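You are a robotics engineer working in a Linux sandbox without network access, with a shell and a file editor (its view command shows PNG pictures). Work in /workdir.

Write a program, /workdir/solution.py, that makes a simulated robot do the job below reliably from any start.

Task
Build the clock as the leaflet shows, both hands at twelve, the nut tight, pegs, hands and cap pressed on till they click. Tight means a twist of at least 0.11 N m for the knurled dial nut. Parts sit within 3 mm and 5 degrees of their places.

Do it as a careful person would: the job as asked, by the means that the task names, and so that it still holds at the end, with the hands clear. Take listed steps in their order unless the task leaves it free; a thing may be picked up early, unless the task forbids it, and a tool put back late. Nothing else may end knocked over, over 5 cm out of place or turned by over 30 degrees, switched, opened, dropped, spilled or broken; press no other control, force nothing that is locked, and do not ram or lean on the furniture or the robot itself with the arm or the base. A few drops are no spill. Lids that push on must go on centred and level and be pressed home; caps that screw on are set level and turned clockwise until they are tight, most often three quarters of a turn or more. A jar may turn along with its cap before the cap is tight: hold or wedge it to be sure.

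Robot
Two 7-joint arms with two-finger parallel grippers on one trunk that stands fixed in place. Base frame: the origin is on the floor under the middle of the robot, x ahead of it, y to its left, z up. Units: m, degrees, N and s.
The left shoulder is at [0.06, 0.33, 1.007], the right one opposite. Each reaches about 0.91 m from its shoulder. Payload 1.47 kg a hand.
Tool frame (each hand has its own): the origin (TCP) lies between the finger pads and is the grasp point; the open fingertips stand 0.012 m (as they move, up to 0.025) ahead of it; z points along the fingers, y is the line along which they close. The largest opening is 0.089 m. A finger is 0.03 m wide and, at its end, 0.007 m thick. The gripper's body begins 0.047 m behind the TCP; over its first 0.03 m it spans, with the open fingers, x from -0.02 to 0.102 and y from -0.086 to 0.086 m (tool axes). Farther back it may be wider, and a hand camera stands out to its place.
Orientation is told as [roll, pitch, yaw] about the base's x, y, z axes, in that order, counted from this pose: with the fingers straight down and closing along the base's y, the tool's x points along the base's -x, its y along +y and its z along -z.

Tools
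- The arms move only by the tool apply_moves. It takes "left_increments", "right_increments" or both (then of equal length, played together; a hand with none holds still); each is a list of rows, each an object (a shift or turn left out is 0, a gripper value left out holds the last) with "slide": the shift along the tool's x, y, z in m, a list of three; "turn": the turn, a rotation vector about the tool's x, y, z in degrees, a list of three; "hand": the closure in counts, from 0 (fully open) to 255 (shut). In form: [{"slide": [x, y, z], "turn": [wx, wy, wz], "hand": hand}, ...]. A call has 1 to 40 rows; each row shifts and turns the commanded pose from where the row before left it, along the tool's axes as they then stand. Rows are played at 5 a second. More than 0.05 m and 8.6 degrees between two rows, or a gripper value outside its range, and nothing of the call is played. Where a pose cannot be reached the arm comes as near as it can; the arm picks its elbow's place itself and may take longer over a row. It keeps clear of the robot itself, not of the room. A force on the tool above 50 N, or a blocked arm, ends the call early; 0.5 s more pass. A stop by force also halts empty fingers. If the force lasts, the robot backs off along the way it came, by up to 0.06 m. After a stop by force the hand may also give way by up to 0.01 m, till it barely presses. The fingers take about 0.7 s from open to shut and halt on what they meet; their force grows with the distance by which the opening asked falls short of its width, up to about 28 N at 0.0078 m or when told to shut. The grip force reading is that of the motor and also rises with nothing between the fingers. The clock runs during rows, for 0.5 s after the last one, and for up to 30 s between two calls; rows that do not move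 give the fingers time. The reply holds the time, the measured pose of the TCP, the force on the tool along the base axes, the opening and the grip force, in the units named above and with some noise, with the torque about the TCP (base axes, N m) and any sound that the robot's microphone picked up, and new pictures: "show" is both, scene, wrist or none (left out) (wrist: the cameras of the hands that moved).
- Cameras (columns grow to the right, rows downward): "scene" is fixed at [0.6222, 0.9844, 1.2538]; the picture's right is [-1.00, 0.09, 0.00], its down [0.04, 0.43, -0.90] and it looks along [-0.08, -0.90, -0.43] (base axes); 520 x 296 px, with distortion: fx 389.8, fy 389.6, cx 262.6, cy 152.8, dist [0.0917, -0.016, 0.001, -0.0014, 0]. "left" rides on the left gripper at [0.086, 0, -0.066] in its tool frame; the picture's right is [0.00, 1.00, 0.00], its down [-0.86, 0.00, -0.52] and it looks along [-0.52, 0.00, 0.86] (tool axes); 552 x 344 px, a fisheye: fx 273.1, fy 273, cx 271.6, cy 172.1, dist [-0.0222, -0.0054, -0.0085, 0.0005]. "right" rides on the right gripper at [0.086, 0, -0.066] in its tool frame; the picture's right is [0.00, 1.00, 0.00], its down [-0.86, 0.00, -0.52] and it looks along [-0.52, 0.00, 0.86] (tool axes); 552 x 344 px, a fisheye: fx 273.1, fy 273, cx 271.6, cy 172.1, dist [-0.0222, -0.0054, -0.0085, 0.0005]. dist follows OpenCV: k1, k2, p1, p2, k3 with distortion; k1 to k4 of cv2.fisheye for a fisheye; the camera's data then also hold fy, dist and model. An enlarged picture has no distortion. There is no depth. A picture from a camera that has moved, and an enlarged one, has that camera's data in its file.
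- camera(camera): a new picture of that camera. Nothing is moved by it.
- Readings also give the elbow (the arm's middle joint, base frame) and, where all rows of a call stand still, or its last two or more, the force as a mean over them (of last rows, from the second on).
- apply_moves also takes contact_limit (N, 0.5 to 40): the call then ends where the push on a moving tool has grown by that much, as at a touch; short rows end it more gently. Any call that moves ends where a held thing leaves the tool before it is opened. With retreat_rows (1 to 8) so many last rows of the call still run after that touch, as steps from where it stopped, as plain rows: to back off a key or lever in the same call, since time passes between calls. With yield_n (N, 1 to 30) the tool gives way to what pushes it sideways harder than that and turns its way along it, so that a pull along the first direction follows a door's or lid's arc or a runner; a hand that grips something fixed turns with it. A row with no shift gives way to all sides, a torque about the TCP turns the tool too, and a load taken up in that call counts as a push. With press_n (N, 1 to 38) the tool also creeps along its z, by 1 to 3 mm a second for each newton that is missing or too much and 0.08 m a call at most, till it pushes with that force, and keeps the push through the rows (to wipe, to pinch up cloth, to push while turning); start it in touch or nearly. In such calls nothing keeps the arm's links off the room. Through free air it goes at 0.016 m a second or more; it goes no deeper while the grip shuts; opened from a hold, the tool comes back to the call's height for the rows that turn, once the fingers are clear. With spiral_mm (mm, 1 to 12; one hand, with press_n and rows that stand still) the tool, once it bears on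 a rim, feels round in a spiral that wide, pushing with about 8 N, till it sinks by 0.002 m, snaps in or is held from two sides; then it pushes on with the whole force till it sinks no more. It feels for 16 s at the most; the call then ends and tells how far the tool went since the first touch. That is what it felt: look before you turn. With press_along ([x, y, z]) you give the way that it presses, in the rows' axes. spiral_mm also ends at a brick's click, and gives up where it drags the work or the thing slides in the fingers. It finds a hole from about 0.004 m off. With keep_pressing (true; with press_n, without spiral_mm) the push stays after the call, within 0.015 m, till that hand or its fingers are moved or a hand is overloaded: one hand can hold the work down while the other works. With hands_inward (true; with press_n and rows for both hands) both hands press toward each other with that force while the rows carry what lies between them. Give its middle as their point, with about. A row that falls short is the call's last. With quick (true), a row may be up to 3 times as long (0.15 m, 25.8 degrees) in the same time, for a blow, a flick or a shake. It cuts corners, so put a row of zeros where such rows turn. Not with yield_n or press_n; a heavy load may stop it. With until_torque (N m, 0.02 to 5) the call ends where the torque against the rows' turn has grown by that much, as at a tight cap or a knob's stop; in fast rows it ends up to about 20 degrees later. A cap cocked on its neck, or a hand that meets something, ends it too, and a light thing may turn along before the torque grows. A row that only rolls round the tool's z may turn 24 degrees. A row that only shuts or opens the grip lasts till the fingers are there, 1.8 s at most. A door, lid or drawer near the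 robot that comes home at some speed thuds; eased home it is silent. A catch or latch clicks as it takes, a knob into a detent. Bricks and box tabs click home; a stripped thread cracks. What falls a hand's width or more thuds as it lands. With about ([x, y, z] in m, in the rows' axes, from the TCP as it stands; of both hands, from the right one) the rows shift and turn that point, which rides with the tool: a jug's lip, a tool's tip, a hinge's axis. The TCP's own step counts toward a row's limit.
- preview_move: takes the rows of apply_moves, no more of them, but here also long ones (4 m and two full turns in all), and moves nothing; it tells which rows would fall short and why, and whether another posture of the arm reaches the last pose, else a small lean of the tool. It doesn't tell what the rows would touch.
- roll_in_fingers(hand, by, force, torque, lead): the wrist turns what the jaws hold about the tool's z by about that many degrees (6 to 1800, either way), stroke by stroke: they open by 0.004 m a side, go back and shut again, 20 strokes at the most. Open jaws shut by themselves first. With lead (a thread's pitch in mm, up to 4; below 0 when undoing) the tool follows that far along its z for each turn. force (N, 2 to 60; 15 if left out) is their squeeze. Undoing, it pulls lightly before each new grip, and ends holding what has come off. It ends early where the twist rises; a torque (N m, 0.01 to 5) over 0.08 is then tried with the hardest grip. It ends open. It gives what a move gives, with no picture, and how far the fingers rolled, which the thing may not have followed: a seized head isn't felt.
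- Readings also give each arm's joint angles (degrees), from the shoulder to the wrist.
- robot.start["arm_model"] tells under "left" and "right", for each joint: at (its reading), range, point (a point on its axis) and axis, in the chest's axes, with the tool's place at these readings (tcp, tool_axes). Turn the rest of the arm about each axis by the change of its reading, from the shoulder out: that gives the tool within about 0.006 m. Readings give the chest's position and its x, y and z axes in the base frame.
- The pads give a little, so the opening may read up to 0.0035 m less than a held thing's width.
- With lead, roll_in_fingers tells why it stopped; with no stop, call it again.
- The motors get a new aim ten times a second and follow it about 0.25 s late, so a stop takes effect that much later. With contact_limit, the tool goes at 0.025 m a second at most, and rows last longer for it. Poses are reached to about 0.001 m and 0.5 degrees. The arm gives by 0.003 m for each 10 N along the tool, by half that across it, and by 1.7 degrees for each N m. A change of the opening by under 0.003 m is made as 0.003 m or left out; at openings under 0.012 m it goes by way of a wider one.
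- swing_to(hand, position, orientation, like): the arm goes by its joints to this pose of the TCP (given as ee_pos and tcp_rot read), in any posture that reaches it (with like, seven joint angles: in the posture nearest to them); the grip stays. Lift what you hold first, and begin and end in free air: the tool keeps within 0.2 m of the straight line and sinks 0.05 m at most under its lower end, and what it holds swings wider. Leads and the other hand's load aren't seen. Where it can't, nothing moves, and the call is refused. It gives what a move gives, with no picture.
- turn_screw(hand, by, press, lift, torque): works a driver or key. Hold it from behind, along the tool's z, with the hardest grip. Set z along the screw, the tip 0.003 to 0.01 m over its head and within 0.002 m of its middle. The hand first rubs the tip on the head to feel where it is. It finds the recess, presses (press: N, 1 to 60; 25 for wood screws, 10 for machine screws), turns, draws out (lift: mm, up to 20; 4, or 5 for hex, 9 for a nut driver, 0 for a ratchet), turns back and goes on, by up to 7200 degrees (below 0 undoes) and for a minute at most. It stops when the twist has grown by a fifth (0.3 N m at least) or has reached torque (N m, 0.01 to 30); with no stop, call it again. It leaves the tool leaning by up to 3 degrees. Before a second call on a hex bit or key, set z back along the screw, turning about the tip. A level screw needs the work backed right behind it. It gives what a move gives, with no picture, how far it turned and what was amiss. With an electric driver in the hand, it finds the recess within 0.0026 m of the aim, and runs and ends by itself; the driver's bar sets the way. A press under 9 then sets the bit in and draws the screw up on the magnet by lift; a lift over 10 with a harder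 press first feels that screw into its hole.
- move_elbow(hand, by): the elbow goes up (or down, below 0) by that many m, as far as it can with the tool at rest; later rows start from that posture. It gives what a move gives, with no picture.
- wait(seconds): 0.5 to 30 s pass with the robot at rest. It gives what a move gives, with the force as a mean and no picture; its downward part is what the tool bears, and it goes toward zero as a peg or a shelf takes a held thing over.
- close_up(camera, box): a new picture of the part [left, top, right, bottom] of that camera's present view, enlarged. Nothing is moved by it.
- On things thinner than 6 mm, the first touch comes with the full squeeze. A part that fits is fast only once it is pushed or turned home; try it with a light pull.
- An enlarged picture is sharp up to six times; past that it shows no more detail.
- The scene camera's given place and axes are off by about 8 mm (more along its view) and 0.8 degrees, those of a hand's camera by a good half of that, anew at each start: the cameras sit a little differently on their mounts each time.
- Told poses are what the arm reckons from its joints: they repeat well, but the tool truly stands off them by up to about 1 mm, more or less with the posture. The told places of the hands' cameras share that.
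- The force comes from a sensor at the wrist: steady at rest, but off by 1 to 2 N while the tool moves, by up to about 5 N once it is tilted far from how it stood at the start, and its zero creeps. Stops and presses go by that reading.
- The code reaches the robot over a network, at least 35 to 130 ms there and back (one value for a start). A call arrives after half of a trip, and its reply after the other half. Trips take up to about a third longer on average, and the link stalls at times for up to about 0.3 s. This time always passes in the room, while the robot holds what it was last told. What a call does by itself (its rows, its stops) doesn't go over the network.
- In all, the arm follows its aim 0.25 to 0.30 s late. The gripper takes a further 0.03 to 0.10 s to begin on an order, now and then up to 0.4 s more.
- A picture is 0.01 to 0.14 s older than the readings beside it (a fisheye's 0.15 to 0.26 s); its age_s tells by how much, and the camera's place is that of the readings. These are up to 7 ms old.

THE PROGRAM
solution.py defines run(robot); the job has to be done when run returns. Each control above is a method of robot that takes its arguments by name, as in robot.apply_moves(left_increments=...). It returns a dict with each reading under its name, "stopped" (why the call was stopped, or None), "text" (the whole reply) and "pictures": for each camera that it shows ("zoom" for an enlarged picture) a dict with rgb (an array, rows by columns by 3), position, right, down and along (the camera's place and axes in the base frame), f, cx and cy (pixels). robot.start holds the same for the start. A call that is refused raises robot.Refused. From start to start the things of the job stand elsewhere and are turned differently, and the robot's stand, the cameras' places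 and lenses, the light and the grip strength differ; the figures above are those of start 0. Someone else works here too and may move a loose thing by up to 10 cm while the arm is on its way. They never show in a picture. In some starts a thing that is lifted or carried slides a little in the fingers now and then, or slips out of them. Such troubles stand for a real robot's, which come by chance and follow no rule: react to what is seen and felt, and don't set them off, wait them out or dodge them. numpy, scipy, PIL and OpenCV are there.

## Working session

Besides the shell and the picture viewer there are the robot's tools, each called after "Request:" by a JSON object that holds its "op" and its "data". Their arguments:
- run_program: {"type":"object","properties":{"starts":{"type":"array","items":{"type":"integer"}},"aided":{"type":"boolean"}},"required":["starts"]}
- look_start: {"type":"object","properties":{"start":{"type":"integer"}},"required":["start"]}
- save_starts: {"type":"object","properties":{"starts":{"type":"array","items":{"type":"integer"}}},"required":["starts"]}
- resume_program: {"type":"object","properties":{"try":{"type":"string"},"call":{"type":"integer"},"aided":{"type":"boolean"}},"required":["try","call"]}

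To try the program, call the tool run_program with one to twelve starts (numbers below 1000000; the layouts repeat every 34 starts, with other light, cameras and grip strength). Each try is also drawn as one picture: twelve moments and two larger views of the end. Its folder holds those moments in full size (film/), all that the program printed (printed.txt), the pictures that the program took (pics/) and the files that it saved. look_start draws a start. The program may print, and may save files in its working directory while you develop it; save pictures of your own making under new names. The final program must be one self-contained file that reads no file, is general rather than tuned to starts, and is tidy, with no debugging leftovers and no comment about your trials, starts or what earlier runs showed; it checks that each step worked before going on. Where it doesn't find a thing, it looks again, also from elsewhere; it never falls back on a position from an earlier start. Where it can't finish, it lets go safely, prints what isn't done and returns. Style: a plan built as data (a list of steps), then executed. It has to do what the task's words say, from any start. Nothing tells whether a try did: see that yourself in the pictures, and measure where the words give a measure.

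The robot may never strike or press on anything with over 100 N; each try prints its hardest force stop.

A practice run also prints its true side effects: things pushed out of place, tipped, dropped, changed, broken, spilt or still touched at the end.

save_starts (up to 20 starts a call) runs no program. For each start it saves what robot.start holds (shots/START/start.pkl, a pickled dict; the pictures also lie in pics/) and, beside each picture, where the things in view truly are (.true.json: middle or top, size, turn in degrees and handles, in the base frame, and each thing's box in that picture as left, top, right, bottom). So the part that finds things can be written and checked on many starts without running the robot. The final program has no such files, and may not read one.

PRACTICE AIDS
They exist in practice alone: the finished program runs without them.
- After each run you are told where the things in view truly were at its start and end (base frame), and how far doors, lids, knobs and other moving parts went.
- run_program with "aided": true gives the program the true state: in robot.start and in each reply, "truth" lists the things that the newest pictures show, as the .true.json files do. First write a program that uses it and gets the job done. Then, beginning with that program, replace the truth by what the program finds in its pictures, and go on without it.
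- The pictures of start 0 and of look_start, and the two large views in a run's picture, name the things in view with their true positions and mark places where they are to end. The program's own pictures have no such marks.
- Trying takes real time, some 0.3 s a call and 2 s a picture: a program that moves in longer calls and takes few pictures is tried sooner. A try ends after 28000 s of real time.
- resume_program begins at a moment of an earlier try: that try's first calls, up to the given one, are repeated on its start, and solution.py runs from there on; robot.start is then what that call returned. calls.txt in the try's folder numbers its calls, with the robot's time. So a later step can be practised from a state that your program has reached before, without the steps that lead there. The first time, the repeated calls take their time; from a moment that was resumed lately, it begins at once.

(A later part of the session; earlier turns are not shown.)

Request:
{"op": "run_program", "data": {"starts": [209,210,211,212,213,214,215,216,217,218,219,220]}}

```text
start 209: the program ran to its end; ended at 2281 s after 1638 calls; force stops 0; side effects: none; picture: runs/068_start209/film.png
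truly, at the start (base frame, m): clock case middle [0.66, -0.092, 0.76], turned -91.0 degrees; clock movement middle [0.58, 0.184, 0.777], turned -90.0 degrees; printed clock dial middle [0.723, 0.264, 0.786], turned -90.0 degrees; rubber washer middle [0.569, 0.274, 0.759], turned -90.0 degrees; brass washer middle [0.568, 0.348, 0.759], turned -90.0 degrees; teal hour peg middle [0.481, -0.321, 0.75], turned 129.0 degrees; teal hour peg middle [0.552, -0.377, 0.763], turned -91.0 degrees; orange hour peg middle [0.608, -0.329, 0.763], turned -91.0 degrees; teal hour peg middle [0.61, -0.23, 0.763], turned -91.0 degrees; teal hour peg middle [0.547, -0.196, 0.757], turned -69.0 degrees; orange hour peg middle [0.665, -0.231, 0.763], turned -91.0 degrees; teal hour peg middle [0.609, -0.279, 0.763], turned -91.0 degrees; teal hour peg middle [0.582, -0.37, 0.756], turned -159.0 degrees; orange hour peg middle [0.633, -0.36, 0.756], turned 19.0 degrees; teal hour peg middle [0.642, -0.29, 0.756], turned -35.0 degrees; teal hour peg middle [0.662, -0.33, 0.763], turned -91.0 degrees
truly, at the end (base frame, m): clock case middle [0.652, -0.093, 0.76], turned -92.0 degrees; clock movement middle [0.639, -0.092, 0.778], turned -93.0 degrees; printed clock dial middle [0.633, -0.092, 0.77], turned -92.0 degrees; rubber washer middle [0.633, -0.092, 0.767], turned -119.0 degrees; brass washer middle [0.633, -0.092, 0.773], turned -153.0 degrees; teal hour peg middle [0.604, -0.036, 0.771], turned -50.0 degrees; teal hour peg middle [0.689, -0.062, 0.771], turned -60.0 degrees; orange hour peg middle [0.631, -0.155, 0.771], turned -75.0 degrees; teal hour peg middle [0.663, -0.148, 0.771], turned -85.0 degrees; teal hour peg middle [0.577, -0.122, 0.771], turned -23.0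 degrees; orange hour peg middle [0.636, -0.029, 0.771], turned -75.0 degrees; teal hour peg middle [0.579, -0.058, 0.772], turned -69.0 degrees; teal hour peg middle [0.667, -0.038, 0.771], turned -20.0 degrees; orange hour peg middle [0.697, -0.094, 0.771], turned -41.0 degrees; teal hour peg middle [0.599, -0.146, 0.771], turned -63.0 degrees; teal hour peg middle [0.687, -0.126, 0.771], turned -73.0 degrees
built

start 210: the program ran to its end; ended at 2371 s after 1721 calls; force stops 0; side effects: none; picture: runs/068_start210/film.png
truly, at the start (base frame, m): clock case middle [0.746, -0.048, 0.753], turned -86.0 degrees; clock movement middle [0.625, 0.205, 0.77], turned -87.0 degrees; printed clock dial middle [0.77, 0.296, 0.78], turned -87.0 degrees; rubber washer middle [0.609, 0.298, 0.752], turned -87.0 degrees; brass washer middle [0.605, 0.375, 0.752], turned -87.0 degrees; teal hour peg middle [0.61, -0.365, 0.748], turned 67.0 degrees; teal hour peg middle [0.635, -0.436, 0.748], turned -47.0 degrees; orange hour peg middle [0.661, -0.34, 0.756], turned -78.0 degrees; teal hour peg middle [0.639, -0.239, 0.756], turned -78.0 degrees; teal hour peg middle [0.575, -0.224, 0.749], turned -23.0 degrees; orange hour peg middle [0.686, -0.208, 0.748], turned -54.0 degrees; teal hour peg middle [0.67, -0.29, 0.748], turned 0.0 degrees; teal hour peg middle [0.658, -0.389, 0.748], turned -57.0 degrees; orange hour peg middle [0.745, -0.391, 0.748], turned -112.0 degrees; teal hour peg middle [0.733, -0.279, 0.748], turned 32.0 degrees; teal hour peg middle [0.717, -0.328, 0.756], turned -78.0 degrees
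truly, at the end (base frame, m): clock case middle [0.742, -0.049, 0.753], turned -88.0 degrees; clock movement middle [0.728, -0.049, 0.772], turned -88.0 degrees; printed clock dial middle [0.722, -0.05, 0.763], turned -88.0 degrees; rubber washer middle [0.722, -0.049, 0.76], turned -114.0 degrees; brass washer middle [0.721, -0.05, 0.766], turned -124.0 degrees; teal hour peg middle [0.778, -0.014, 0.764], turned -7.0 degrees; teal hour peg middle [0.666, -0.085, 0.764], turned -17.0 degrees; orange hour peg middle [0.788, -0.047, 0.764], turned -57.0 degrees; teal hour peg middle [0.758, -0.106, 0.764], turned -69.0 degrees; teal hour peg middle [0.753, 0.009, 0.764], turned 121.0 degrees; orange hour peg middle [0.725, -0.116, 0.764], turned -46.0 degrees; teal hour peg middle [0.663, -0.019, 0.764], turned -19.0 degrees; teal hour peg middle [0.687, 0.006, 0.764], turned -16.0 degrees; orange hour peg middle [0.719, 0.016, 0.764], turned -39.0 degrees; teal hour peg middle [0.691, -0.108, 0.764], turned -26.0 degrees; teal hour peg middle [0.781, -0.08, 0.764], turned -60.0 degrees
  trouble: the fingers hold more than the teal peg
  trouble: stopped in row 6 (right hand): the held thing left the tool; the commanded pose is now the measured one
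  trouble: stopped in row 6 (right hand): the held thing left the tool; the commanded pose is now the measured one
built

start 211: the program ran to its end; ended at 2303 s after 1628 calls; force stops 0; side effects: none; picture: runs/068_start211/film.png
truly, at the start (base frame, m): clock case middle [0.673, 0.002, 0.746], turned -87.0 degrees; clock movement middle [0.574, 0.254, 0.762], turned -90.0 degrees; printed clock dial middle [0.708, 0.328, 0.77], turned -90.0 degrees; rubber washer middle [0.564, 0.338, 0.745], turned -90.0 degrees; brass washer middle [0.564, 0.407, 0.745], turned -90.0 degrees; teal hour peg middle [0.55, -0.251, 0.749], turned -91.0 degrees; teal hour peg middle [0.529, -0.318, 0.742], turned -140.0 degrees; orange hour peg middle [0.601, -0.252, 0.749], turned -91.0 degrees; teal hour peg middle [0.572, -0.106, 0.737], turned -158.0 degrees; teal hour peg middle [0.504, -0.099, 0.737], turned -5.0 degrees; orange hour peg middle [0.652, -0.106, 0.737], turned -147.0 degrees; teal hour peg middle [0.603, -0.206, 0.749], turned -91.0 degrees; teal hour peg middle [0.6, -0.298, 0.749], turned -91.0 degrees; orange hour peg middle [0.651, -0.3, 0.749], turned -91.0 degrees; teal hour peg middle [0.653, -0.207, 0.749], turned -91.0 degrees; teal hour peg middle [0.636, -0.272, 0.742], turned -133.0 degrees
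truly, at the end (base frame, m): clock case middle [0.662, -0.001, 0.746], turned -88.0 degrees; clock movement middle [0.65, -0.001, 0.763], turned -88.0 degrees; printed clock dial middle [0.644, -0.002, 0.756], turned -88.0 degrees; rubber washer middle [0.644, -0.001, 0.753], turned -121.0 degrees; brass washer middle [0.644, -0.001, 0.758], turned -140.0 degrees; teal hour peg middle [0.617, -0.054, 0.756], turned -73.0 degrees; teal hour peg middle [0.672, 0.051, 0.757], turned -13.0 degrees; orange hour peg middle [0.585, -0.004, 0.756], turned -69.0 degrees; teal hour peg middle [0.613, 0.049, 0.756], turned -36.0 degrees; teal hour peg middle [0.694, 0.03, 0.756], turned -19.0 degrees; orange hour peg middle [0.704, 0.001, 0.756], turned -61.0 degrees; teal hour peg middle [0.594, -0.033, 0.756], turned -75.0 degrees; teal hour peg middle [0.676, -0.051, 0.757], turned -70.0 degrees; orange hour peg middle [0.647, -0.061, 0.756], turned -73.0 degrees; teal hour peg middle [0.697, -0.029, 0.757], turned -77.0 degrees; teal hour peg middle [0.592, 0.026, 0.756], turned -13.0 degrees
  trouble: stopped (right hand): the held thing left the tool; the commanded pose is now the measured one
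built

start 212: the program ran to its end; ended at 2640 s after 1867 calls; force stops 0; side effects: none; picture: runs/068_start212/film.png
truly, at the start (base frame, m): clock case middle [0.691, -0.024, 0.759], turned -87.0 degrees; clock movement middle [0.595, 0.258, 0.775], turned -92.0 degrees; printed clock dial middle [0.737, 0.33, 0.784], turned -92.0 degrees; rubber washer middle [0.587, 0.345, 0.758], turned -92.0 degrees; brass washer middle [0.59, 0.418, 0.758], turned -92.0 degrees; teal hour peg middle [0.567, -0.264, 0.755], turned -55.0 degrees; teal hour peg middle [0.568, -0.361, 0.755], turned 87.0 degrees; orange hour peg middle [0.638, -0.294, 0.755], turned 78.0 degrees; teal hour peg middle [0.65, -0.155, 0.755], turned -48.0 degrees; teal hour peg middle [0.568, -0.15, 0.755], turned 144.0 degrees; orange hour peg middle [0.698, -0.124, 0.754], turned 101.0 degrees; teal hour peg middle [0.636, -0.222, 0.762], turned -92.0 degrees; teal hour peg middle [0.624, -0.347, 0.755], turned -16.0 degrees; orange hour peg middle [0.687, -0.361, 0.755], turned 12.0 degrees; teal hour peg middle [0.73, -0.206, 0.755], turned -8.0 degrees; teal hour peg middle [0.68, -0.257, 0.755], turned -62.0 degrees
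truly, at the end (base frame, m): clock case middle [0.683, -0.022, 0.759], turned -86.0 degrees; clock movement middle [0.671, -0.022, 0.777], turned -87.0 degrees; printed clock dial middle [0.664, -0.023, 0.769], turned -86.0 degrees; rubber washer middle [0.665, -0.023, 0.766], turned -139.0 degrees; brass washer middle [0.664, -0.023, 0.772], turned -137.0 degrees; teal hour peg middle [0.63, 0.029, 0.77], turned -36.0 degrees; teal hour peg middle [0.692, 0.033, 0.769], turned -13.0 degrees; orange hour peg middle [0.603, -0.027, 0.77], turned -42.0 degrees; teal hour peg middle [0.609, 0.005, 0.77], turned -40.0 degrees; teal hour peg middle [0.716, 0.011, 0.77], turned -24.0 degrees; orange hour peg middle [0.727, -0.019, 0.77], turned -83.0 degrees; teal hour peg middle [0.72, -0.05, 0.77], turned -82.0 degrees; teal hour peg middle [0.637, -0.078, 0.77], turned -24.0 degrees; orange hour peg middle [0.669, -0.085, 0.77], turned -24.0 degrees; teal hour peg middle [0.699, -0.075, 0.77], turned -43.0 degrees; teal hour peg middle [0.613, -0.057, 0.77], turned -22.0 degrees
  trouble: the orange peg has not clicked
  trouble: the fingers hold more than the teal peg
built

start 213: the program ran to its end; ended at 2369 s after 1738 calls; force stops 0; side effects: none; picture: runs/068_start213/film.png
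truly, at the start (base frame, m): clock case middle [0.687, -0.003, 0.747], turned -91.0 degrees; clock movement middle [0.542, 0.236, 0.763], turned -93.0 degrees; printed clock dial middle [0.687, 0.309, 0.772], turned -93.0 degrees; rubber washer middle [0.535, 0.325, 0.746], turned -93.0 degrees; brass washer middle [0.538, 0.399, 0.746], turned -93.0 degrees; teal hour peg middle [0.53, -0.299, 0.742], turned -34.0 degrees; teal hour peg middle [0.549, -0.332, 0.749], turned -91.0 degrees; orange hour peg middle [0.604, -0.284, 0.749], turned -91.0 degrees; teal hour peg middle [0.586, -0.13, 0.736], turned 73.0 degrees; teal hour peg middle [0.532, -0.111, 0.736], turned -10.0 degrees; orange hour peg middle [0.648, -0.131, 0.736], turned 146.0 degrees; teal hour peg middle [0.61, -0.247, 0.742], turned -98.0 degrees; teal hour peg middle [0.591, -0.31, 0.742], turned 154.0 degrees; orange hour peg middle [0.657, -0.333, 0.749], turned -91.0 degrees; teal hour peg middle [0.67, -0.215, 0.742], turned -160.0 degrees; teal hour peg middle [0.658, -0.284, 0.749], turned -91.0 degrees
truly, at the end (base frame, m): clock case middle [0.678, -0.001, 0.747], turned -92.0 degrees; clock movement middle [0.665, -0.001, 0.765], turned -93.0 degrees; printed clock dial middle [0.659, -0.001, 0.757], turned -92.0 degrees; rubber washer middle [0.659, -0.001, 0.754], turned -124.0 degrees; brass washer middle [0.659, -0.001, 0.759], turned -127.0 degrees; teal hour peg middle [0.63, 0.055, 0.757], turned -36.0 degrees; teal hour peg middle [0.693, 0.053, 0.758], turned -55.0 degrees; orange hour peg middle [0.657, -0.064, 0.757], turned -73.0 degrees; teal hour peg middle [0.606, 0.033, 0.757], turned -27.0 degrees; teal hour peg middle [0.715, 0.029, 0.757], turned 166.0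 degrees; orange hour peg middle [0.596, 0.002, 0.757], turned -39.0 degrees; teal hour peg middle [0.603, -0.03, 0.759], turned -4.0 degrees; teal hour peg middle [0.626, -0.054, 0.757], turned 46.0 degrees; orange hour peg middle [0.722, -0.003, 0.757], turned -64.0 degrees; teal hour peg middle [0.689, -0.056, 0.757], turned -43.0 degrees; teal hour peg middle [0.712, -0.034, 0.757], turned -72.0 degrees
  trouble: the fingers hold more than the orange peg
built

start 214: the program ran to its end; ended at 2790 s after 1943 calls; force stops 0; side effects: none; picture: runs/068_start214/film.png
truly, at the start (base frame, m): clock case middle [0.746, -0.105, 0.756], turned -89.0 degrees; clock movement middle [0.618, 0.176, 0.772], turned -82.0 degrees; printed clock dial middle [0.745, 0.272, 0.781], turned -82.0 degrees; rubber washer middle [0.595, 0.26, 0.755], turned -82.0 degrees; brass washer middle [0.585, 0.332, 0.755], turned -82.0 degrees; teal hour peg middle [0.605, -0.337, 0.752], turned -8.0 degrees; teal hour peg middle [0.61, -0.378, 0.751], turned 22.0 degrees; orange hour peg middle [0.663, -0.331, 0.751], turned -51.0 degrees; teal hour peg middle [0.685, -0.247, 0.758], turned -88.0 degrees; teal hour peg middle [0.61, -0.256, 0.751], turned -29.0 degrees; orange hour peg middle [0.727, -0.226, 0.751], turned 35.0 degrees; teal hour peg middle [0.663, -0.274, 0.751], turned 29.0 degrees; teal hour peg middle [0.655, -0.422, 0.751], turned -81.0 degrees; orange hour peg middle [0.729, -0.385, 0.751], turned -22.0 degrees; teal hour peg middle [0.71, -0.296, 0.751], turned -85.0 degrees; teal hour peg middle [0.756, -0.322, 0.751], turned -81.0 degrees
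truly, at the end (base frame, m): clock case middle [0.74, -0.102, 0.756], turned -91.0 degrees; clock movement middle [0.727, -0.102, 0.773], turned -92.0 degrees; printed clock dial middle [0.721, -0.102, 0.765], turned -91.0 degrees; rubber washer middle [0.721, -0.102, 0.762], turned -110.0 degrees; brass washer middle [0.721, -0.102, 0.768], turned -108.0 degrees; teal hour peg middle [0.751, -0.156, 0.766], turned -25.0 degrees; teal hour peg middle [0.668, -0.07, 0.766], turned -23.0 degrees; orange hour peg middle [0.783, -0.103, 0.766], turned -23.0 degrees; teal hour peg middle [0.774, -0.134, 0.766], turned -83.0 degrees; teal hour peg middle [0.775, -0.072, 0.766], turned -130.0 degrees; orange hour peg middle [0.659, -0.101, 0.766], turned -23.0 degrees; teal hour peg middle [0.691, -0.048, 0.766], turned -20.0 degrees; teal hour peg middle [0.753, -0.049, 0.766], turned -37.0 degrees; orange hour peg middle [0.72, -0.164, 0.766], turned -26.0 degrees; teal hour peg middle [0.667, -0.132, 0.766], turned -27.0 degrees; teal hour peg middle [0.689, -0.155, 0.766], turned -58.0 degrees
  trouble: the teal peg has moved
  trouble: the teal peg is not in the fingers
  trouble: stopped in row 4 (right hand): the held thing left the tool; the commanded pose is now the measured one
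built

start 215: the program ran to its end; ended at 2450 s after 1791 calls; force stops 0; side effects: none; picture: runs/068_start215/film.png
truly, at the start (base frame, m): clock case middle [0.701, 0.008, 0.754], turned -87.0 degrees; clock movement middle [0.563, 0.239, 0.771], turned -85.0 degrees; printed clock dial middle [0.704, 0.333, 0.781], turned -85.0 degrees; rubber washer middle [0.544, 0.331, 0.753], turned -85.0 degrees; brass washer middle [0.538, 0.407, 0.753], turned -85.0 degrees; teal hour peg middle [0.541, -0.273, 0.75], turned 146.0 degrees; teal hour peg middle [0.567, -0.334, 0.757], turned -87.0 degrees; orange hour peg middle [0.621, -0.28, 0.757], turned -87.0 degrees; teal hour peg middle [0.599, -0.121, 0.743], turned 114.0 degrees; teal hour peg middle [0.488, -0.191, 0.743], turned 68.0 degrees; orange hour peg middle [0.651, -0.156, 0.75], turned 35.0 degrees; teal hour peg middle [0.616, -0.215, 0.75], turned 15.0 degrees; teal hour peg middle [0.604, -0.336, 0.75], turned -100.0 degrees; orange hour peg middle [0.727, -0.344, 0.75], turned 14.0 degrees; teal hour peg middle [0.675, -0.226, 0.757], turned -87.0 degrees; teal hour peg middle [0.654, -0.296, 0.75], turned -2.0 degrees
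truly, at the end (base frame, m): clock case middle [0.696, 0.009, 0.754], turned -87.0 degrees; clock movement middle [0.683, 0.008, 0.773], turned -87.0 degrees; printed clock dial middle [0.676, 0.008, 0.764], turned -87.0 degrees; rubber washer middle [0.676, 0.007, 0.761], turned -111.0 degrees; brass washer middle [0.676, 0.008, 0.767], turned -131.0 degrees; teal hour peg middle [0.732, 0.043, 0.765], turned -22.0 degrees; teal hour peg middle [0.618, 0.038, 0.765], turned -51.0 degrees; orange hour peg middle [0.673, 0.073, 0.765], turned -76.0 degrees; teal hour peg middle [0.707, 0.066, 0.765], turned 169.0 degrees; teal hour peg middle [0.712, -0.047, 0.765], turned -153.0 degrees; orange hour peg middle [0.68, -0.058, 0.765], turned -15.0 degrees; teal hour peg middle [0.641, 0.063, 0.765], turned 77.0 degrees; teal hour peg middle [0.621, -0.028, 0.765], turned -63.0 degrees; orange hour peg middle [0.742, 0.011, 0.765], turned -25.0 degrees; teal hour peg middle [0.735, -0.022, 0.765], turned -72.0 degrees; teal hour peg middle [0.646, -0.051, 0.765], turned 6.0 degrees
  trouble: stopped (right hand): the held thing left the tool; the commanded pose is now the measured one
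  trouble: stopped (right hand): the held thing left the tool; the commanded pose is now the measured one
  trouble: stopped in row 4 (right hand): the held thing left the tool; the commanded pose is now the measured one
built

start 216: the program ran to its end; ended at 4091 s after 2953 calls; force stops 0; side effects: ck peg5 on the floor; picture: runs/068_start216/film.png
truly, at the start (base frame, m): clock case middle [0.672, -0.043, 0.748], turned -96.0 degrees; clock movement middle [0.582, 0.201, 0.764], turned -88.0 degrees; printed clock dial middle [0.716, 0.281, 0.772], turned -88.0 degrees; rubber washer middle [0.569, 0.286, 0.747], turned -88.0 degrees; brass washer middle [0.566, 0.357, 0.747], turned -88.0 degrees; teal hour peg middle [0.547, -0.309, 0.75], turned -90.0 degrees; teal hour peg middle [0.516, -0.339, 0.748], turned -81.0 degrees; orange hour peg middle [0.575, -0.295, 0.743], turned -130.0 degrees; teal hour peg middle [0.576, -0.165, 0.738], turned -1.0 degrees; teal hour peg middle [0.535, -0.221, 0.743], turned 174.0 degrees; orange hour peg middle [0.652, -0.214, 0.75], turned -90.0 degrees; teal hour peg middle [0.579, -0.237, 0.743], turned -154.0 degrees; teal hour peg middle [0.579, -0.339, 0.743], turned -71.0 degrees; orange hour peg middle [0.651, -0.356, 0.75], turned -90.0 degrees; teal hour peg middle [0.651, -0.262, 0.75], turned -90.0 degrees; teal hour peg middle [0.651, -0.309, 0.75], turned -90.0 degrees
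truly, at the end (base frame, m): clock case middle [0.665, -0.043, 0.748], turned -97.0 degrees; clock movement middle [0.652, -0.042, 0.765], turned -97.0 degrees; printed clock dial middle [0.647, -0.041, 0.757], turned -97.0 degrees; rubber washer middle [0.647, -0.042, 0.754], turned -108.0 degrees; brass washer middle [0.566, 0.356, 0.747], turned -88.0 degrees; teal hour peg middle [0.671, -0.097, 0.759], turned -87.0 degrees; teal hour peg middle [0.683, 0.008, 0.758], turned -36.0 degrees; orange hour peg middle [0.707, -0.048, 0.758], turned -20.0 degrees; teal hour peg middle [0.591, -0.065, 0.758], turned -42.0 degrees; teal hour peg middle [0.284, -0.657, -0.002], turned -62.0 degrees; orange hour peg middle [0.64, -0.101, 0.758], turned -81.0 degrees; teal hour peg middle [0.61, -0.09, 0.758], turned -25.0 degrees; teal hour peg middle [0.623, 0.015, 0.758], turned -40.0 degrees; orange hour peg middle [0.586, -0.034, 0.758], turned -42.0 degrees; teal hour peg middle [0.695, -0.077, 0.758], turned -76.0 degrees; teal hour peg middle [0.598, -0.005, 0.758], turned -64.0 degrees
  trouble: the movement has moved
  trouble: the fingers hold more than the teal peg
  trouble: no teal peg is found
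  trouble: no teal peg is found
  trouble: no teal peg is found
  trouble: no teal peg is found
  trouble: no teal peg is found
  trouble: no teal peg is found
  trouble: no teal peg is found
  trouble: no teal peg is found
  trouble: no teal peg is found
  trouble: no teal peg is found
  trouble: no teal peg is found
  trouble: no teal peg is found
FAILED 17 press a teal peg in at 11

start 217: the program ran to its end; ended at 2511 s after 1786 calls; force stops 0; side effects: none; picture: runs/068_start217/film.png
truly, at the start (base frame, m): clock case middle [0.674, -0.027, 0.751], turned -88.0 degrees; clock movement middle [0.5, 0.211, 0.767], turned -84.0 degrees; printed clock dial middle [0.631, 0.303, 0.776], turned -84.0 degrees; rubber washer middle [0.48, 0.297, 0.75], turned -84.0 degrees; brass washer middle [0.473, 0.369, 0.75], turned -84.0 degrees; teal hour peg middle [0.54, -0.342, 0.748], turned 16.0 degrees; teal hour peg middle [0.586, -0.405, 0.747], turned 21.0 degrees; orange hour peg middle [0.596, -0.33, 0.747], turned -72.0 degrees; teal hour peg middle [0.587, -0.161, 0.741], turned -102.0 degrees; teal hour peg middle [0.537, -0.174, 0.741], turned 33.0 degrees; orange hour peg middle [0.646, -0.196, 0.747], turned -10.0 degrees; teal hour peg middle [0.603, -0.254, 0.747], turned 71.0 degrees; teal hour peg middle [0.615, -0.386, 0.747], turned -16.0 degrees; orange hour peg middle [0.681, -0.358, 0.754], turned -82.0 degrees; teal hour peg middle [0.699, -0.281, 0.747], turned 115.0 degrees; teal hour peg middle [0.686, -0.332, 0.747], turned 31.0 degrees
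truly, at the end (base frame, m): clock case middle [0.669, -0.022, 0.751], turned -88.0 degrees; clock movement middle [0.656, -0.022, 0.769], turned -89.0 degrees; printed clock dial middle [0.65, -0.023, 0.761], turned -88.0 degrees; rubber washer middle [0.651, -0.023, 0.758], turned -68.0 degrees; brass washer middle [0.65, -0.023, 0.764], turned -70.0 degrees; teal hour peg middle [0.618, 0.03, 0.761], turned -13.0 degrees; teal hour peg middle [0.598, -0.056, 0.761], turned -44.0 degrees; orange hour peg middle [0.649, 0.039, 0.761], turned -17.0 degrees; teal hour peg middle [0.68, 0.032, 0.761], turned -172.0 degrees; teal hour peg middle [0.703, 0.01, 0.761], turned -5.0 degrees; orange hour peg middle [0.652, -0.085, 0.761], turned -68.0 degrees; teal hour peg middle [0.596, 0.006, 0.761], turned 3.0 degrees; teal hour peg middle [0.621, -0.078, 0.761], turned -18.0 degrees; orange hour peg middle [0.713, -0.021, 0.761], turned 20.0 degrees; teal hour peg middle [0.705, -0.052, 0.761], turned -31.0 degrees; teal hour peg middle [0.683, -0.076, 0.761], turned -46.0 degrees
built

start 218: the program ran to its end; ended at 2592 s after 1784 calls; force stops 0; side effects: none; picture: runs/068_start218/film.png
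truly, at the start (base frame, m): clock case middle [0.67, -0.062, 0.747], turned -89.0 degrees; clock movement middle [0.573, 0.189, 0.765], turned -156.0 degrees; printed clock dial middle [0.721, 0.286, 0.772], turned -89.0 degrees; rubber washer middle [0.574, 0.294, 0.746], turned -89.0 degrees; brass washer middle [0.573, 0.365, 0.746], turned -89.0 degrees; teal hour peg middle [0.504, -0.315, 0.743], turned 37.0 degrees; teal hour peg middle [0.514, -0.38, 0.743], turned -1.0 degrees; orange hour peg middle [0.556, -0.331, 0.743], turned 7.0 degrees; teal hour peg middle [0.537, -0.162, 0.737], turned -157.0 degrees; teal hour peg middle [0.474, -0.225, 0.737], turned -167.0 degrees; orange hour peg middle [0.605, -0.184, 0.747], turned -132.0 degrees; teal hour peg middle [0.558, -0.28, 0.743], turned 110.0 degrees; teal hour peg middle [0.569, -0.357, 0.749], turned -94.0 degrees; orange hour peg middle [0.622, -0.393, 0.743], turned 88.0 degrees; teal hour peg middle [0.648, -0.287, 0.743], turned -19.0 degrees; teal hour peg middle [0.624, -0.314, 0.749], turned -94.0 degrees
truly, at the end (base frame, m): clock case middle [0.664, -0.059, 0.747], turned -90.0 degrees; clock movement middle [0.651, -0.058, 0.764], turned -91.0 degrees; printed clock dial middle [0.645, -0.059, 0.757], turned -90.0 degrees; rubber washer middle [0.646, -0.058, 0.754], turned -125.0 degrees; brass washer middle [0.645, -0.059, 0.759], turned -125.0 degrees; teal hour peg middle [0.593, -0.028, 0.757], turned -46.0 degrees; teal hour peg middle [0.593, -0.089, 0.757], turned -44.0 degrees; orange hour peg middle [0.645, -0.119, 0.757], turned -51.0 degrees; teal hour peg middle [0.698, -0.029, 0.757], turned -14.0 degrees; teal hour peg middle [0.676, -0.006, 0.757], turned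 -29.0 degrees; orange hour peg middle [0.585, -0.058, 0.757], turned -49.0 degrees; teal hour peg middle [0.616, -0.006, 0.757], turned 162.0 degrees; teal hour peg middle [0.615, -0.111, 0.757], turned -162.0 degrees; orange hour peg middle [0.706, -0.059, 0.757], turned -23.0 degrees; teal hour peg middle [0.698, -0.089, 0.757], turned -46.0 degrees; teal hour peg middle [0.676, -0.111, 0.757], turned -80.0 degrees
  trouble: stopped in row 3 (right hand): the held thing left the tool; the commanded pose is now the measured one
  trouble: stopped in row 3 (right hand): the held thing left the tool; the commanded pose is now the measured one
  trouble: stopped in row 4 (right hand): the held thing left the tool; the commanded pose is now the measured one
built

start 219: the program ran to its end; ended at 3311 s after 2328 calls; force stops 0; side effects: none; picture: runs/068_start219/film.png
truly, at the start (base frame, m): clock case middle [0.721, -0.071, 0.747], turned -92.0 degrees; clock movement middle [0.618, 0.189, 0.763], turned -80.0 degrees; printed clock dial middle [0.737, 0.284, 0.771], turned -80.0 degrees; rubber washer middle [0.594, 0.269, 0.746], turned -80.0 degrees; brass washer middle [0.582, 0.338, 0.746], turned -80.0 degrees; teal hour peg middle [0.561, -0.339, 0.743], turned -49.0 degrees; teal hour peg middle [0.57, -0.428, 0.743], turned 179.0 degrees; orange hour peg middle [0.628, -0.345, 0.75], turned -92.0 degrees; teal hour peg middle [0.557, -0.191, 0.738], turned 36.0 degrees; teal hour peg middle [0.599, -0.225, 0.743], turned 85.0 degrees; orange hour peg middle [0.652, -0.24, 0.743], turned 152.0 degrees; teal hour peg middle [0.629, -0.299, 0.75], turned -92.0 degrees; teal hour peg middle [0.617, -0.387, 0.743], turned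 -4.0 degrees; orange hour peg middle [0.677, -0.393, 0.75], turned -92.0 degrees; teal hour peg middle [0.68, -0.301, 0.75], turned -92.0 degrees; teal hour peg middle [0.678, -0.347, 0.75], turned -92.0 degrees
truly, at the end (base frame, m): clock case middle [0.71, -0.071, 0.747], turned -93.0 degrees; clock movement middle [0.698, -0.07, 0.764], turned -94.0 degrees; printed clock dial middle [0.692, -0.071, 0.757], turned -93.0 degrees; rubber washer middle [0.692, -0.07, 0.754], turned -104.0 degrees; brass washer middle [0.692, -0.07, 0.759], turned -107.0 degrees; teal hour peg middle [0.745, -0.044, 0.757], turned -118.0 degrees; teal hour peg middle [0.639, -0.097, 0.757], turned -112.0 degrees; orange hour peg middle [0.689, -0.129, 0.757], turned -71.0 degrees; teal hour peg middle [0.725, -0.021, 0.757], turned -29.0 degrees; teal hour peg middle [0.643, -0.038, 0.757], turned -28.0 degrees; orange hour peg middle [0.633, -0.067, 0.757], turned -155.0 degrees; teal hour peg middle [0.659, -0.12, 0.757], turned -75.0 degrees; teal hour peg middle [0.665, -0.017, 0.757], turned -17.0 degrees; orange hour peg middle [0.751, -0.074, 0.757], turned -65.0 degrees; teal hour peg middle [0.741, -0.103, 0.757], turned -79.0 degrees; teal hour peg middle [0.719, -0.123, 0.757], turned -71.0 degrees
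  trouble: stopped in row 1 (left hand): the held thing left the tool; the commanded pose is now the measured one
  trouble: stopped in row 4 (right hand): the held thing left the tool; the commanded pose is now the measured one
  trouble: the cap does not come to lie so that it can be taken
  trouble: the cap does not come to lie so that it can be taken
  trouble: stopped in row 6 (right hand): the held thing left the tool; the commanded pose is now the measured one
  trouble: the cap does not come to lie so that it can be taken
built

start 220: the program ran to its end; ended at 2525 s after 1783 calls; force stops 0; side effects: none; picture: runs/068_start220/film.png
truly, at the start (base frame, m): clock case middle [0.652, -0.013, 0.766], turned -95.0 degrees; clock movement middle [0.57, 0.253, 0.783], turned -101.0 degrees; printed clock dial middle [0.731, 0.305, 0.792], turned -101.0 degrees; rubber washer middle [0.577, 0.346, 0.765], turned -101.0 degrees; brass washer middle [0.592, 0.422, 0.764], turned -101.0 degrees; teal hour peg middle [0.521, -0.307, 0.761], turned 45.0 degrees; teal hour peg middle [0.532, -0.35, 0.761], turned -18.0 degrees; orange hour peg middle [0.577, -0.303, 0.761], turned 17.0 degrees; teal hour peg middle [0.595, -0.145, 0.762], turned -117.0 degrees; teal hour peg middle [0.531, -0.173, 0.768], turned -95.0 degrees; orange hour peg middle [0.662, -0.185, 0.761], turned -42.0 degrees; teal hour peg middle [0.583, -0.228, 0.768], turned -95.0 degrees; teal hour peg middle [0.566, -0.342, 0.761], turned -95.0 degrees; orange hour peg middle [0.617, -0.333, 0.761], turned 144.0 degrees; teal hour peg middle [0.62, -0.231, 0.761], turned 46.0 degrees; teal hour peg middle [0.616, -0.274, 0.761], turned -39.0 degrees
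truly, at the end (base frame, m): clock case middle [0.645, -0.011, 0.766], turned -96.0 degrees; clock movement middle [0.632, -0.01, 0.784], turned -96.0 degrees; printed clock dial middle [0.625, -0.01, 0.776], turned -96.0 degrees; rubber washer middle [0.626, -0.009, 0.773], turned -129.0 degrees; brass washer middle [0.625, -0.009, 0.779], turned -142.0 degrees; teal hour peg middle [0.599, 0.051, 0.777], turned -24.0 degrees; teal hour peg middle [0.653, -0.07, 0.777], turned -45.0 degrees; orange hour peg middle [0.691, -0.016, 0.777], turned -17.0 degrees; teal hour peg middle [0.686, 0.018, 0.777], turned -15.0 degrees; teal hour peg middle [0.587, -0.063, 0.777], turned -84.0 degrees; orange hour peg middle [0.619, -0.075, 0.777], turned -25.0 degrees; teal hour peg middle [0.679, -0.048, 0.777], turned -77.0 degrees; teal hour peg middle [0.664, 0.044, 0.777], turned -36.0 degrees; orange hour peg middle [0.56, -0.003, 0.777], turned -158.0 degrees; teal hour peg middle [0.565, -0.036, 0.777], turned -23.0 degrees; teal hour peg middle [0.572, 0.029, 0.777], turned -40.0 degrees
  trouble: stopped in row 4 (right hand): the held thing left the tool; the commanded pose is now the measured one
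built
```

```bash
cd /workdir && ls && wc -l src/* && grep -n "TROUBLE\|=====" runs/068_start216/log.txt
```

```text
dev
pics
runs
shots
solution.py
src
start0
v
   621 src/a_core.py
   159 src/b_calib.py
   428 src/c_parts.py
   153 src/d_grips.py
   519 src/e_bench.py
   631 src/f_steps.py
  2511 total
1:[0 0s] ===== 0 find the case cpu 0
4:[54 64s] ===== 1 look over the pegs cpu 4
47:[63 75s] ===== 2 clear the table round the case cpu 6
97:[69 83s] ===== 3 put the movement in the case cpu 8
105:[95 117s] TROUBLE the movement has moved
125:[182 234s] ===== 4 put the rubber washer on the shaft cpu 16
176:[237 312s] ===== 5 put the dial on cpu 17
192:[283 390s] ===== 6 press an orange peg in at 12 cpu 20
219:[384 531s] ===== 7 press an orange peg in at 3 cpu 23
235:[436 598s] ===== 8 press an orange peg in at 6 cpu 25
251:[491 666s] ===== 9 press an orange peg in at 9 cpu 27
265:[544 734s] ===== 10 press a teal peg in at 1 cpu 28
286:[600 803s] ===== 11 press a teal peg in at 2 cpu 30
306:[651 869s] ===== 12 press a teal peg in at 4 cpu 32
335:[757 1019s] ===== 13 press a teal peg in at 5 cpu 36
364:[857 1162s] ===== 14 press a teal peg in at 7 cpu 40
376:[888 1203s] TROUBLE the fingers hold more than the teal peg
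406:[961 1290s] ===== 15 press a teal peg in at 8 cpu 44
438:[1094 1476s] ===== 16 press a teal peg in at 10 cpu 51
457:[1168 1585s] ===== 17 press a teal peg in at 11 cpu 53
534:[1309 1789s] TROUBLE no teal peg is found
641:[1463 2004s] TROUBLE no teal peg is found
747:[1624 2235s] TROUBLE no teal peg is found
852:[1761 2432s] TROUBLE no teal peg is found
955:[1896 2626s] TROUBLE no teal peg is found
1060:[2055 2851s] TROUBLE no teal peg is found
1166:[2198 3055s] TROUBLE no teal peg is found
1271:[2329 3238s] TROUBLE no teal peg is found
1358:[2453 3405s] TROUBLE no teal peg is found
1445:[2577 3567s] TROUBLE no teal peg is found
1557:[2755 3812s] TROUBLE no teal peg is found
1666:[2942 4081s] TROUBLE no teal peg is found
```

```bash
cd /workdir && python dev/final.py && wc -l solution.py && sed -n 1,50p runs/068_start216/log.txt | cut -c1-200 && sed -n 360,460p runs/068_start216/log.txt | cut -c1-220
```

```text
unused in layers 857 {'pose'}
unused in may_rest 870 {'pose', 'view', 'rest'}
unused in layers 942 {'pose'}
unused in guesses 967 {'view', 'half'}
unused in layers 1150 {'pose'}
unused in stances 1897 {'arm', 'pose'}
unused in looks_right 1923 {'pose', 'view'}
unused in look_in_hand 2086 {'arm'}
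never read []
undefined set()
solution.py 2459 lines
2458 solution.py
[0 0s] ===== 0 find the case cpu 0
[26 30s] calibrated left ([654.9, -41.0, 732.9], [0.0, 0.0, -5.7]) 0.0010095845830122177
[53 62s] calibrated right ([653.3, -41.7, 731.2], [0.0, 0.0, -6.0]) 0.0010084161279467236
[54 64s] ===== 1 look over the pegs cpu 4
[54 64s] SAVED 1 call 54
[57 67s]   spot orange peg [650.3, -356.6, 751.2] 1.0 14.1
[57 67s]   spot orange peg [650.1, -208.6, 743.1] 0.32 11.2
[57 67s]   spot orange peg [543.6, -257.5, 737.2] 0.42 7.3
[57 67s]   spot orange peg [567.1, -289.0, 737.2] 0.24 2.3
[57 67s]   spot teal peg [578.7, -237.5, 743.1] 1.0 27.2
[57 67s]   spot teal peg [534.2, -221.4, 743.1] 0.98 26.3
[57 67s]   spot teal peg [579.0, -338.1, 743.1] 1.0 25.0
[57 67s]   spot teal peg [653.8, -258.5, 746.6] 1.0 20.9
[57 67s]   spot teal peg [651.1, -309.1, 751.2] 1.0 20.1
[57 67s]   spot teal peg [512.0, -339.0, 743.1] 0.81 23.8
[57 67s]   spot teal peg [545.5, -308.8, 751.2] 1.0 16.4
[57 67s]   spot teal peg [500.7, -340.6, 737.2] 0.48 16.2
[60 72s]   spot orange peg [574.9, -295.3, 743.1] 0.94 23.9
[60 72s]   spot orange peg [654.8, -350.8, 743.1] 0.52 14.7
[60 72s]   spot orange peg [548.8, -267.8, 751.2] 0.59 9.5
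[60 72s]   spot orange peg [545.8, -258.2, 743.1] 0.54 9.4
[60 72s]   spot teal peg [579.5, -337.9, 743.1] 0.98 24.8
[60 72s]   spot teal peg [512.4, -337.5, 743.1] 0.87 25.0
[60 72s]   spot teal peg [654.0, -304.1, 746.6] 0.93 21.9
[60 72s]   spot teal peg [543.9, -303.5, 746.6] 1.0 18.6
[60 72s]   spot teal peg [501.2, -337.4, 737.2] 0.5 15.6
[63 75s]   spot orange peg [574.7, -296.9, 737.2] 1.0 24.1
[63 75s]   spot orange peg [650.8, -214.4, 751.2] 0.97 16.6
[63 75s]   spot orange peg [651.5, -358.8, 745.3] 1.0 16.1
[63 75s]   spot orange peg [546.5, -261.3, 751.2] 0.91 16.1
[63 75s]   spot orange peg [656.9, -367.8, 737.2] 0.66 12.3
[63 75s]   spot orange peg [676.1, -105.8, 743.1] 0.52 6.0
[63 75s]   spot orange peg [642.3, -104.3, 743.1] 0.3 8.0
[63 75s]   spot orange peg [672.5, -74.7, 761.0] 0.27 7.3
[63 75s]   spot orange peg [678.5, -84.8, 743.1] 0.22 6.2
[63 75s]   spot orange peg [666.0, -86.0, 769.1] 0.25 4.0
[63 75s]   spot teal peg [574.2, -166.3, 743.1] 1.0 28.3
[63 75s]   spot teal peg [579.1, -238.0, 743.1] 1.0 26.7
[63 75s]   spot teal peg [534.3, -222.0, 743.1] 0.98 25.5
[63 75s]   spot teal peg [579.0, -338.0, 743.1] 1.0 24.7
[63 75s]   spot teal peg [653.5, -313.6, 746.6] 0.93 23.1
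[63 75s]   spot teal peg [651.1, -262.1, 751.2] 1.0 20.7
[63 75s]   spot teal peg [543.7, -313.4, 746.6] 0.92 21.7
[63 75s]   spot teal peg [512.1, -340.3, 743.1] 0.76 25.8
[63 75s]   spot teal peg [501.0, -343.9, 737.2] 0.53 17.0
[63 75s] shades {'orange': [[0.28999999165534973, 0.41999998688697815], [0.30000001192092896, 0.4300000071525574], [0.2800000011920929, 0.36000001430511475], [0.36000001430511475, 0.28999999165534973]
[63 75s] ===== 2 clear the table round the case cpu 6
[63 75s] SAVED 2 call 63
[66 79s]   spot teal peg [578.8, -238.0, 743.1] 1.0 33.3
[66 79s]   spot teal peg [573.4, -165.3, 737.2] 0.96 32.7
[840 1140s] feel [0.0, 0.0, 0.0] [-0.3, 0.0, 8.6] through 10.2
[849 1153s] press 0:-0 3:0.1 6:0.8 6:3.5 9:3.9 11:4.3 14:5 16:5.3 20:6 17:9.8 [-0.9, 0.3, -9.8] True
[856 1162s] clock left [-0.8, 0.1, 0.0] -7.72
[857 1162s] sits ([0.6, 0.6, 8.8], [-0.0, 0.0, 0.1]) 0.66 25.4
[857 1162s] ===== 14 press a teal peg in at 7 cpu 40
[857 1162s] SAVED 14 call 857
[862 1169s]   spot teal peg [535.0, -221.3, 743.1] 1.0 34.6
[862 1169s]   spot teal peg [579.7, -337.9, 743.1] 1.0 33.1
[862 1169s]   spot teal peg [655.0, -310.7, 746.6] 1.0 30.2
[862 1169s]   spot teal peg [512.7, -339.4, 743.1] 0.87 33.5
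[862 1169s]   spot teal peg [502.0, -342.4, 737.2] 0.54 20.4
[873 1181s] inspect teal peg ([534.9, -222.3, 742.8], [65.2, -73.1, 64.1]) tilt 91 0.86 40.5
[873 1181s] relocate  gap 2.1
[879 1188s] close [0.2, 0.2, 0.0] 0.66 w 19.7 cost 0.83 ([-8.4, -0.5, 20.1], [-99.8, 41.5, 101.7])
[884 1196s] picked [-0.5, 0.6, 0.4] w 14.0 [-0.2 -0.3  1.1] 28.0
[885 1198s] weight [0.4 0.1 2.5]
[888 1203s] TROUBLE the fingers hold more than the teal peg
[896 1212s] clock right [-0.4, 0.7, 0.0] -7.96
[897 1212s] sits ([0.0, 0.0, 0.0], [0.0, 0.0, 0.0]) 0.0 0.0
[898 1212s]   spot teal peg [694.9, -79.7, 768.4] 1.0 24.6
[898 1212s]   spot teal peg [669.9, -98.8, 768.4] 1.0 22.9
[898 1212s]   spot teal peg [590.6, -65.1, 768.4] 1.0 21.9
[898 1212s]   spot teal peg [609.6, -90.2, 768.4] 1.0 21.2
[898 1212s]   spot teal peg [564.1, -74.7, 737.2] 0.43 11.7
[898 1212s]   spot teal peg [572.8, -53.5, 764.9] 0.41 9.3
[898 1212s]   spot teal peg [576.7, 19.3, 737.2] 0.46 7.7
[898 1212s]   spot teal peg [572.4, -64.7, 764.9] 0.32 10.2
[898 1212s]   spot teal peg [578.9, -19.3, 764.9] 0.31 8.2
[898 1212s]   spot teal peg [582.3, 5.0, 764.9] 0.3 7.5
[911 1227s]   spot teal peg [579.4, -337.7, 743.1] 1.0 35.4
[911 1227s]   spot teal peg [653.0, -309.5, 745.3] 1.0 32.1
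[911 1227s]   spot teal peg [513.5, -339.8, 743.1] 0.96 33.2
[911 1227s]   spot teal peg [662.0, -314.7, 737.2] 0.55 28.9
[911 1227s]   spot teal peg [607.1, -95.6, 764.9] 0.58 23.6
[911 1227s]   spot teal peg [570.2, -75.3, 764.9] 0.28 7.6
[922 1239s] inspect teal peg ([651.0, -307.4, 751.4], [-0.4, 1.0, 92.8]) tilt 1 0.84 26.8
[925 1243s] close [-0.1, -0.3, 0.0] 1.0 w 12.1 cost 0.00 ([-14.1, 0.0, 27.6], [-112.7, 114.3, -26.3])
[930 1250s] picked [-0.4, 0.3, -0.1] w 12.2 [-0.4 -0.3  1.4] 27.8
[931 1252s] weight [0.1 0.1 0.1]
[936 1257s] hole [[0.1, -1.1, 0.0]]
[937 1257s] in hand [0.4, 0.2, 0.2] [ 0.1 -0.2 -0. ] 0.76
[939 1261s] face 0.4
[943 1266s] feel [0.0, 0.0, 0.0] [0.3, 0.4, 10.4] through 11.6
[953 1281s] press 0:-0 4:0.2 5:0.7 8:1.3 8:4.7 12:4.7 15:5.2 19:5.5 21:5.8 24:6.5 20:11.7 [-1.6, -0.6, -11.7] True
[960 1290s] clock right [-0.9, -0.3, 0.0] -7.42
[961 1290s] sits ([0.3, -0.9, 9.0], [0.0, 0.0, -0.1]) 0.69 26.4
[961 1290s] ===== 15 press a teal peg in at 8 cpu 44
[961 1290s] SAVED 15 call 961
[964 1295s]   spot teal peg [579.6, -337.7, 743.1] 1.0 32.8
[964 1295s]   spot teal peg [512.8, -338.9, 743.1] 0.9 32.6
[964 1295s]   spot teal peg [502.1, -341.2, 737.2] 0.52 19.7
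[975 1307s] inspect teal peg ([579.6, -337.9, 743.0], [-116.7, -19.5, -117.3]) tilt 90 0.88 41.0
[975 1307s] relocate  gap 2.0
[981 1315s] close [0.2, 0.2, 0.0] 1.0 w 19.7 cost 1.11 ([2.2, 0.5, 20.2], [35.3, 85.2, -35.1])
[985 1321s] picked [0.0, -0.1, 0.9] w 12.2 [-0.1 -0.2  1.2] 27.9
[986 1323s] weight [ 0.2  0.1 -0.1]
[991 1333s] laid [693.7, -319.1, 743.1] worth 7.7 [-0.2, -0.3, -0.5]
[1005 1349s] inspect teal peg ([690.4, -318.6, 742.3], [-124.4, -6.3, -124.3]) tilt 90 0.87 40.7
[1005 1349s] relocate  gap 18.6
[1011 1357s] close [0.0, 0.0, 0.0] 0.99 w 12.0 cost 0.16 ([-4.3, 0.0, 20.2], [-0.0, 89.9, -0.0])
[1015 1363s] picked [0.0, 0.1, -0.3] w 12.2 [ 0.2 -0.1  0.9] 27.8
[1016 1365s] weight [0.1 0.2 0.1]
[1021 1374s] laid [618.7, -394.1, 743.1] worth 7.0 [-0.8, -0.4, -1.0]
[1035 1391s] inspect teal peg ([617.7, -390.9, 742.7], [-124.5, -5.8, -124.6]) tilt 90 0.91 41.2
[1038 1394s] close [0.1, 0.0, 0.0] 1.0 w 4.7 cost 0.38 ([18.5, 0.0, 19.9], [0.0, 90.0, 0.0])
[1042 1401s] picked [-0.5, -0.2, -0.5] w 4.3 [0. 0. 1.] 26.2
[1043 1403s] weight [0.  0.1 0. ]
[1050 1413s] in hand [0.1, 0.0, 0.0] [ 0.   0.4 -0. ] 1.0
[1055 1423s] meet [593.7, -223.5, 834.0] [-0.3, -1.3, 0.0] 0.99 tilt 30 [ -28.2   32.3   17.9  116.    71.5   59.7 -175.1] [ 26.8  57.1   3.7  77.7 -79.8 -38.   16.3]
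[1057 1426s] taken [0.2, 0.1, 0.7] w 11.9 [-1.1  0.5  0.5]
[1063 1436s] REFUSED swing_to it found no way there; nothing moved
[1067 1442s] hole [[-0.2, -0.2, 0.0]]
[1068 1442s] in hand [-0.1, 0.0, -0.1] [-0.1 -0.   0. ] 1.0
[1070 1445s] face -0.2
[1076 1453s] feel [0.0, 0.0, 0.0] [0.1, 0.0, 10.1] through 11.0
[1086 1467s] press 0:-0 4:0.5 6:1.1 8:1.9 8:4.5 12:4.6 15:5 18:5.4 20:5.9 23:6.6 20:11.4 [-0.3, 0.5, -11.4] True
[1093 1476s] clock left [-0.4, 0.6, 0.0] -6.85
[1094 1476s] sits ([0.2, -0.9, 8.8], [0.0, 0.0, -0.6]) 0.74 24.5
[1094 1476s] ===== 16 press a teal peg in at 10 cpu 51
[1094 1476s] SAVED 16 call 1094
[1099 1486s]   spot teal peg [512.8, -339.0, 743.1] 0.93 33.5
[1099 1486s]   spot teal peg [501.9, -341.4, 737.2] 0.54 19.7
[1110 1497s] inspect teal peg ([514.2, -338.6, 747.7], [6.7, -90.3, 6.6]) tilt 90 0.88 41.8
[1114 1504s] close [0.6, 0.8, 0.0] 1.0 w 4.7 cost 0.88 ([18.5, 0.0, 19.9], [0.0, 89.5, 0.0])
[1119 1512s] picked [-0.3, 0.2, 0.3] w 4.7 [0.1 0.2 0.9] 25.8
[1120 1513s] weight [-0.2 -0.1  0.2]
[1128 1528s] in hand [-0.2, 0.0, 0.0] [-0.3  1.1  0. ] 0.99
[1133 1535s] meet [593.9, -224.0, 834.1] [-0.5, -0.5, 0.0] 0.98 tilt 30 [ -28.6   31.8   18.3  116.6   71.9   59.3 -175.7] [ 26.7  57.3   3.8  77.2 -80.4 -38.1  16.9]
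[1135 1539s] taken [-0.1, -0.5, -0.3] w 11.9 [0.  0.6 0.7]
[1141 1549s] REFUSED swing_to it found no way there; nothing moved
[1145 1554s] hole [[-0.3, 0.0, 0.0]]
[1146 1554s] in hand [-0.3, 0.0, -0.2] [-0.1  0.1  0. ] 0.98
[1148 1558s] face -0.6
[1152 1563s] feel [0.0, 0.0, 0.0] [-0.2, 0.2, 8.8] through 10.6
[1160 1575s] press 0:-0 3:-0 5:0.8 7:1.5 8:3.7 11:4.2 13:4.6 15:5 13:9.5 [-0.1, 0.3, -9.5] True
[1167 1585s] clock left [0.5, 0.7, 0.0] -6.6
[1168 1585s] sits ([-1.0, -0.5, 8.2], [0.0, -0.0, 0.9]) 0.68 27.3
[1168 1585s] ===== 17 press a teal peg in at 11 cpu 53
[1168 1585s] SAVED 17 call 1168
[1176 1596s]   spot teal peg [607.6, -94.6, 764.9] 0.6 23.4
[1176 1596s]   spot teal peg [567.8, -75.7, 764.9] 0.28 6.3
```

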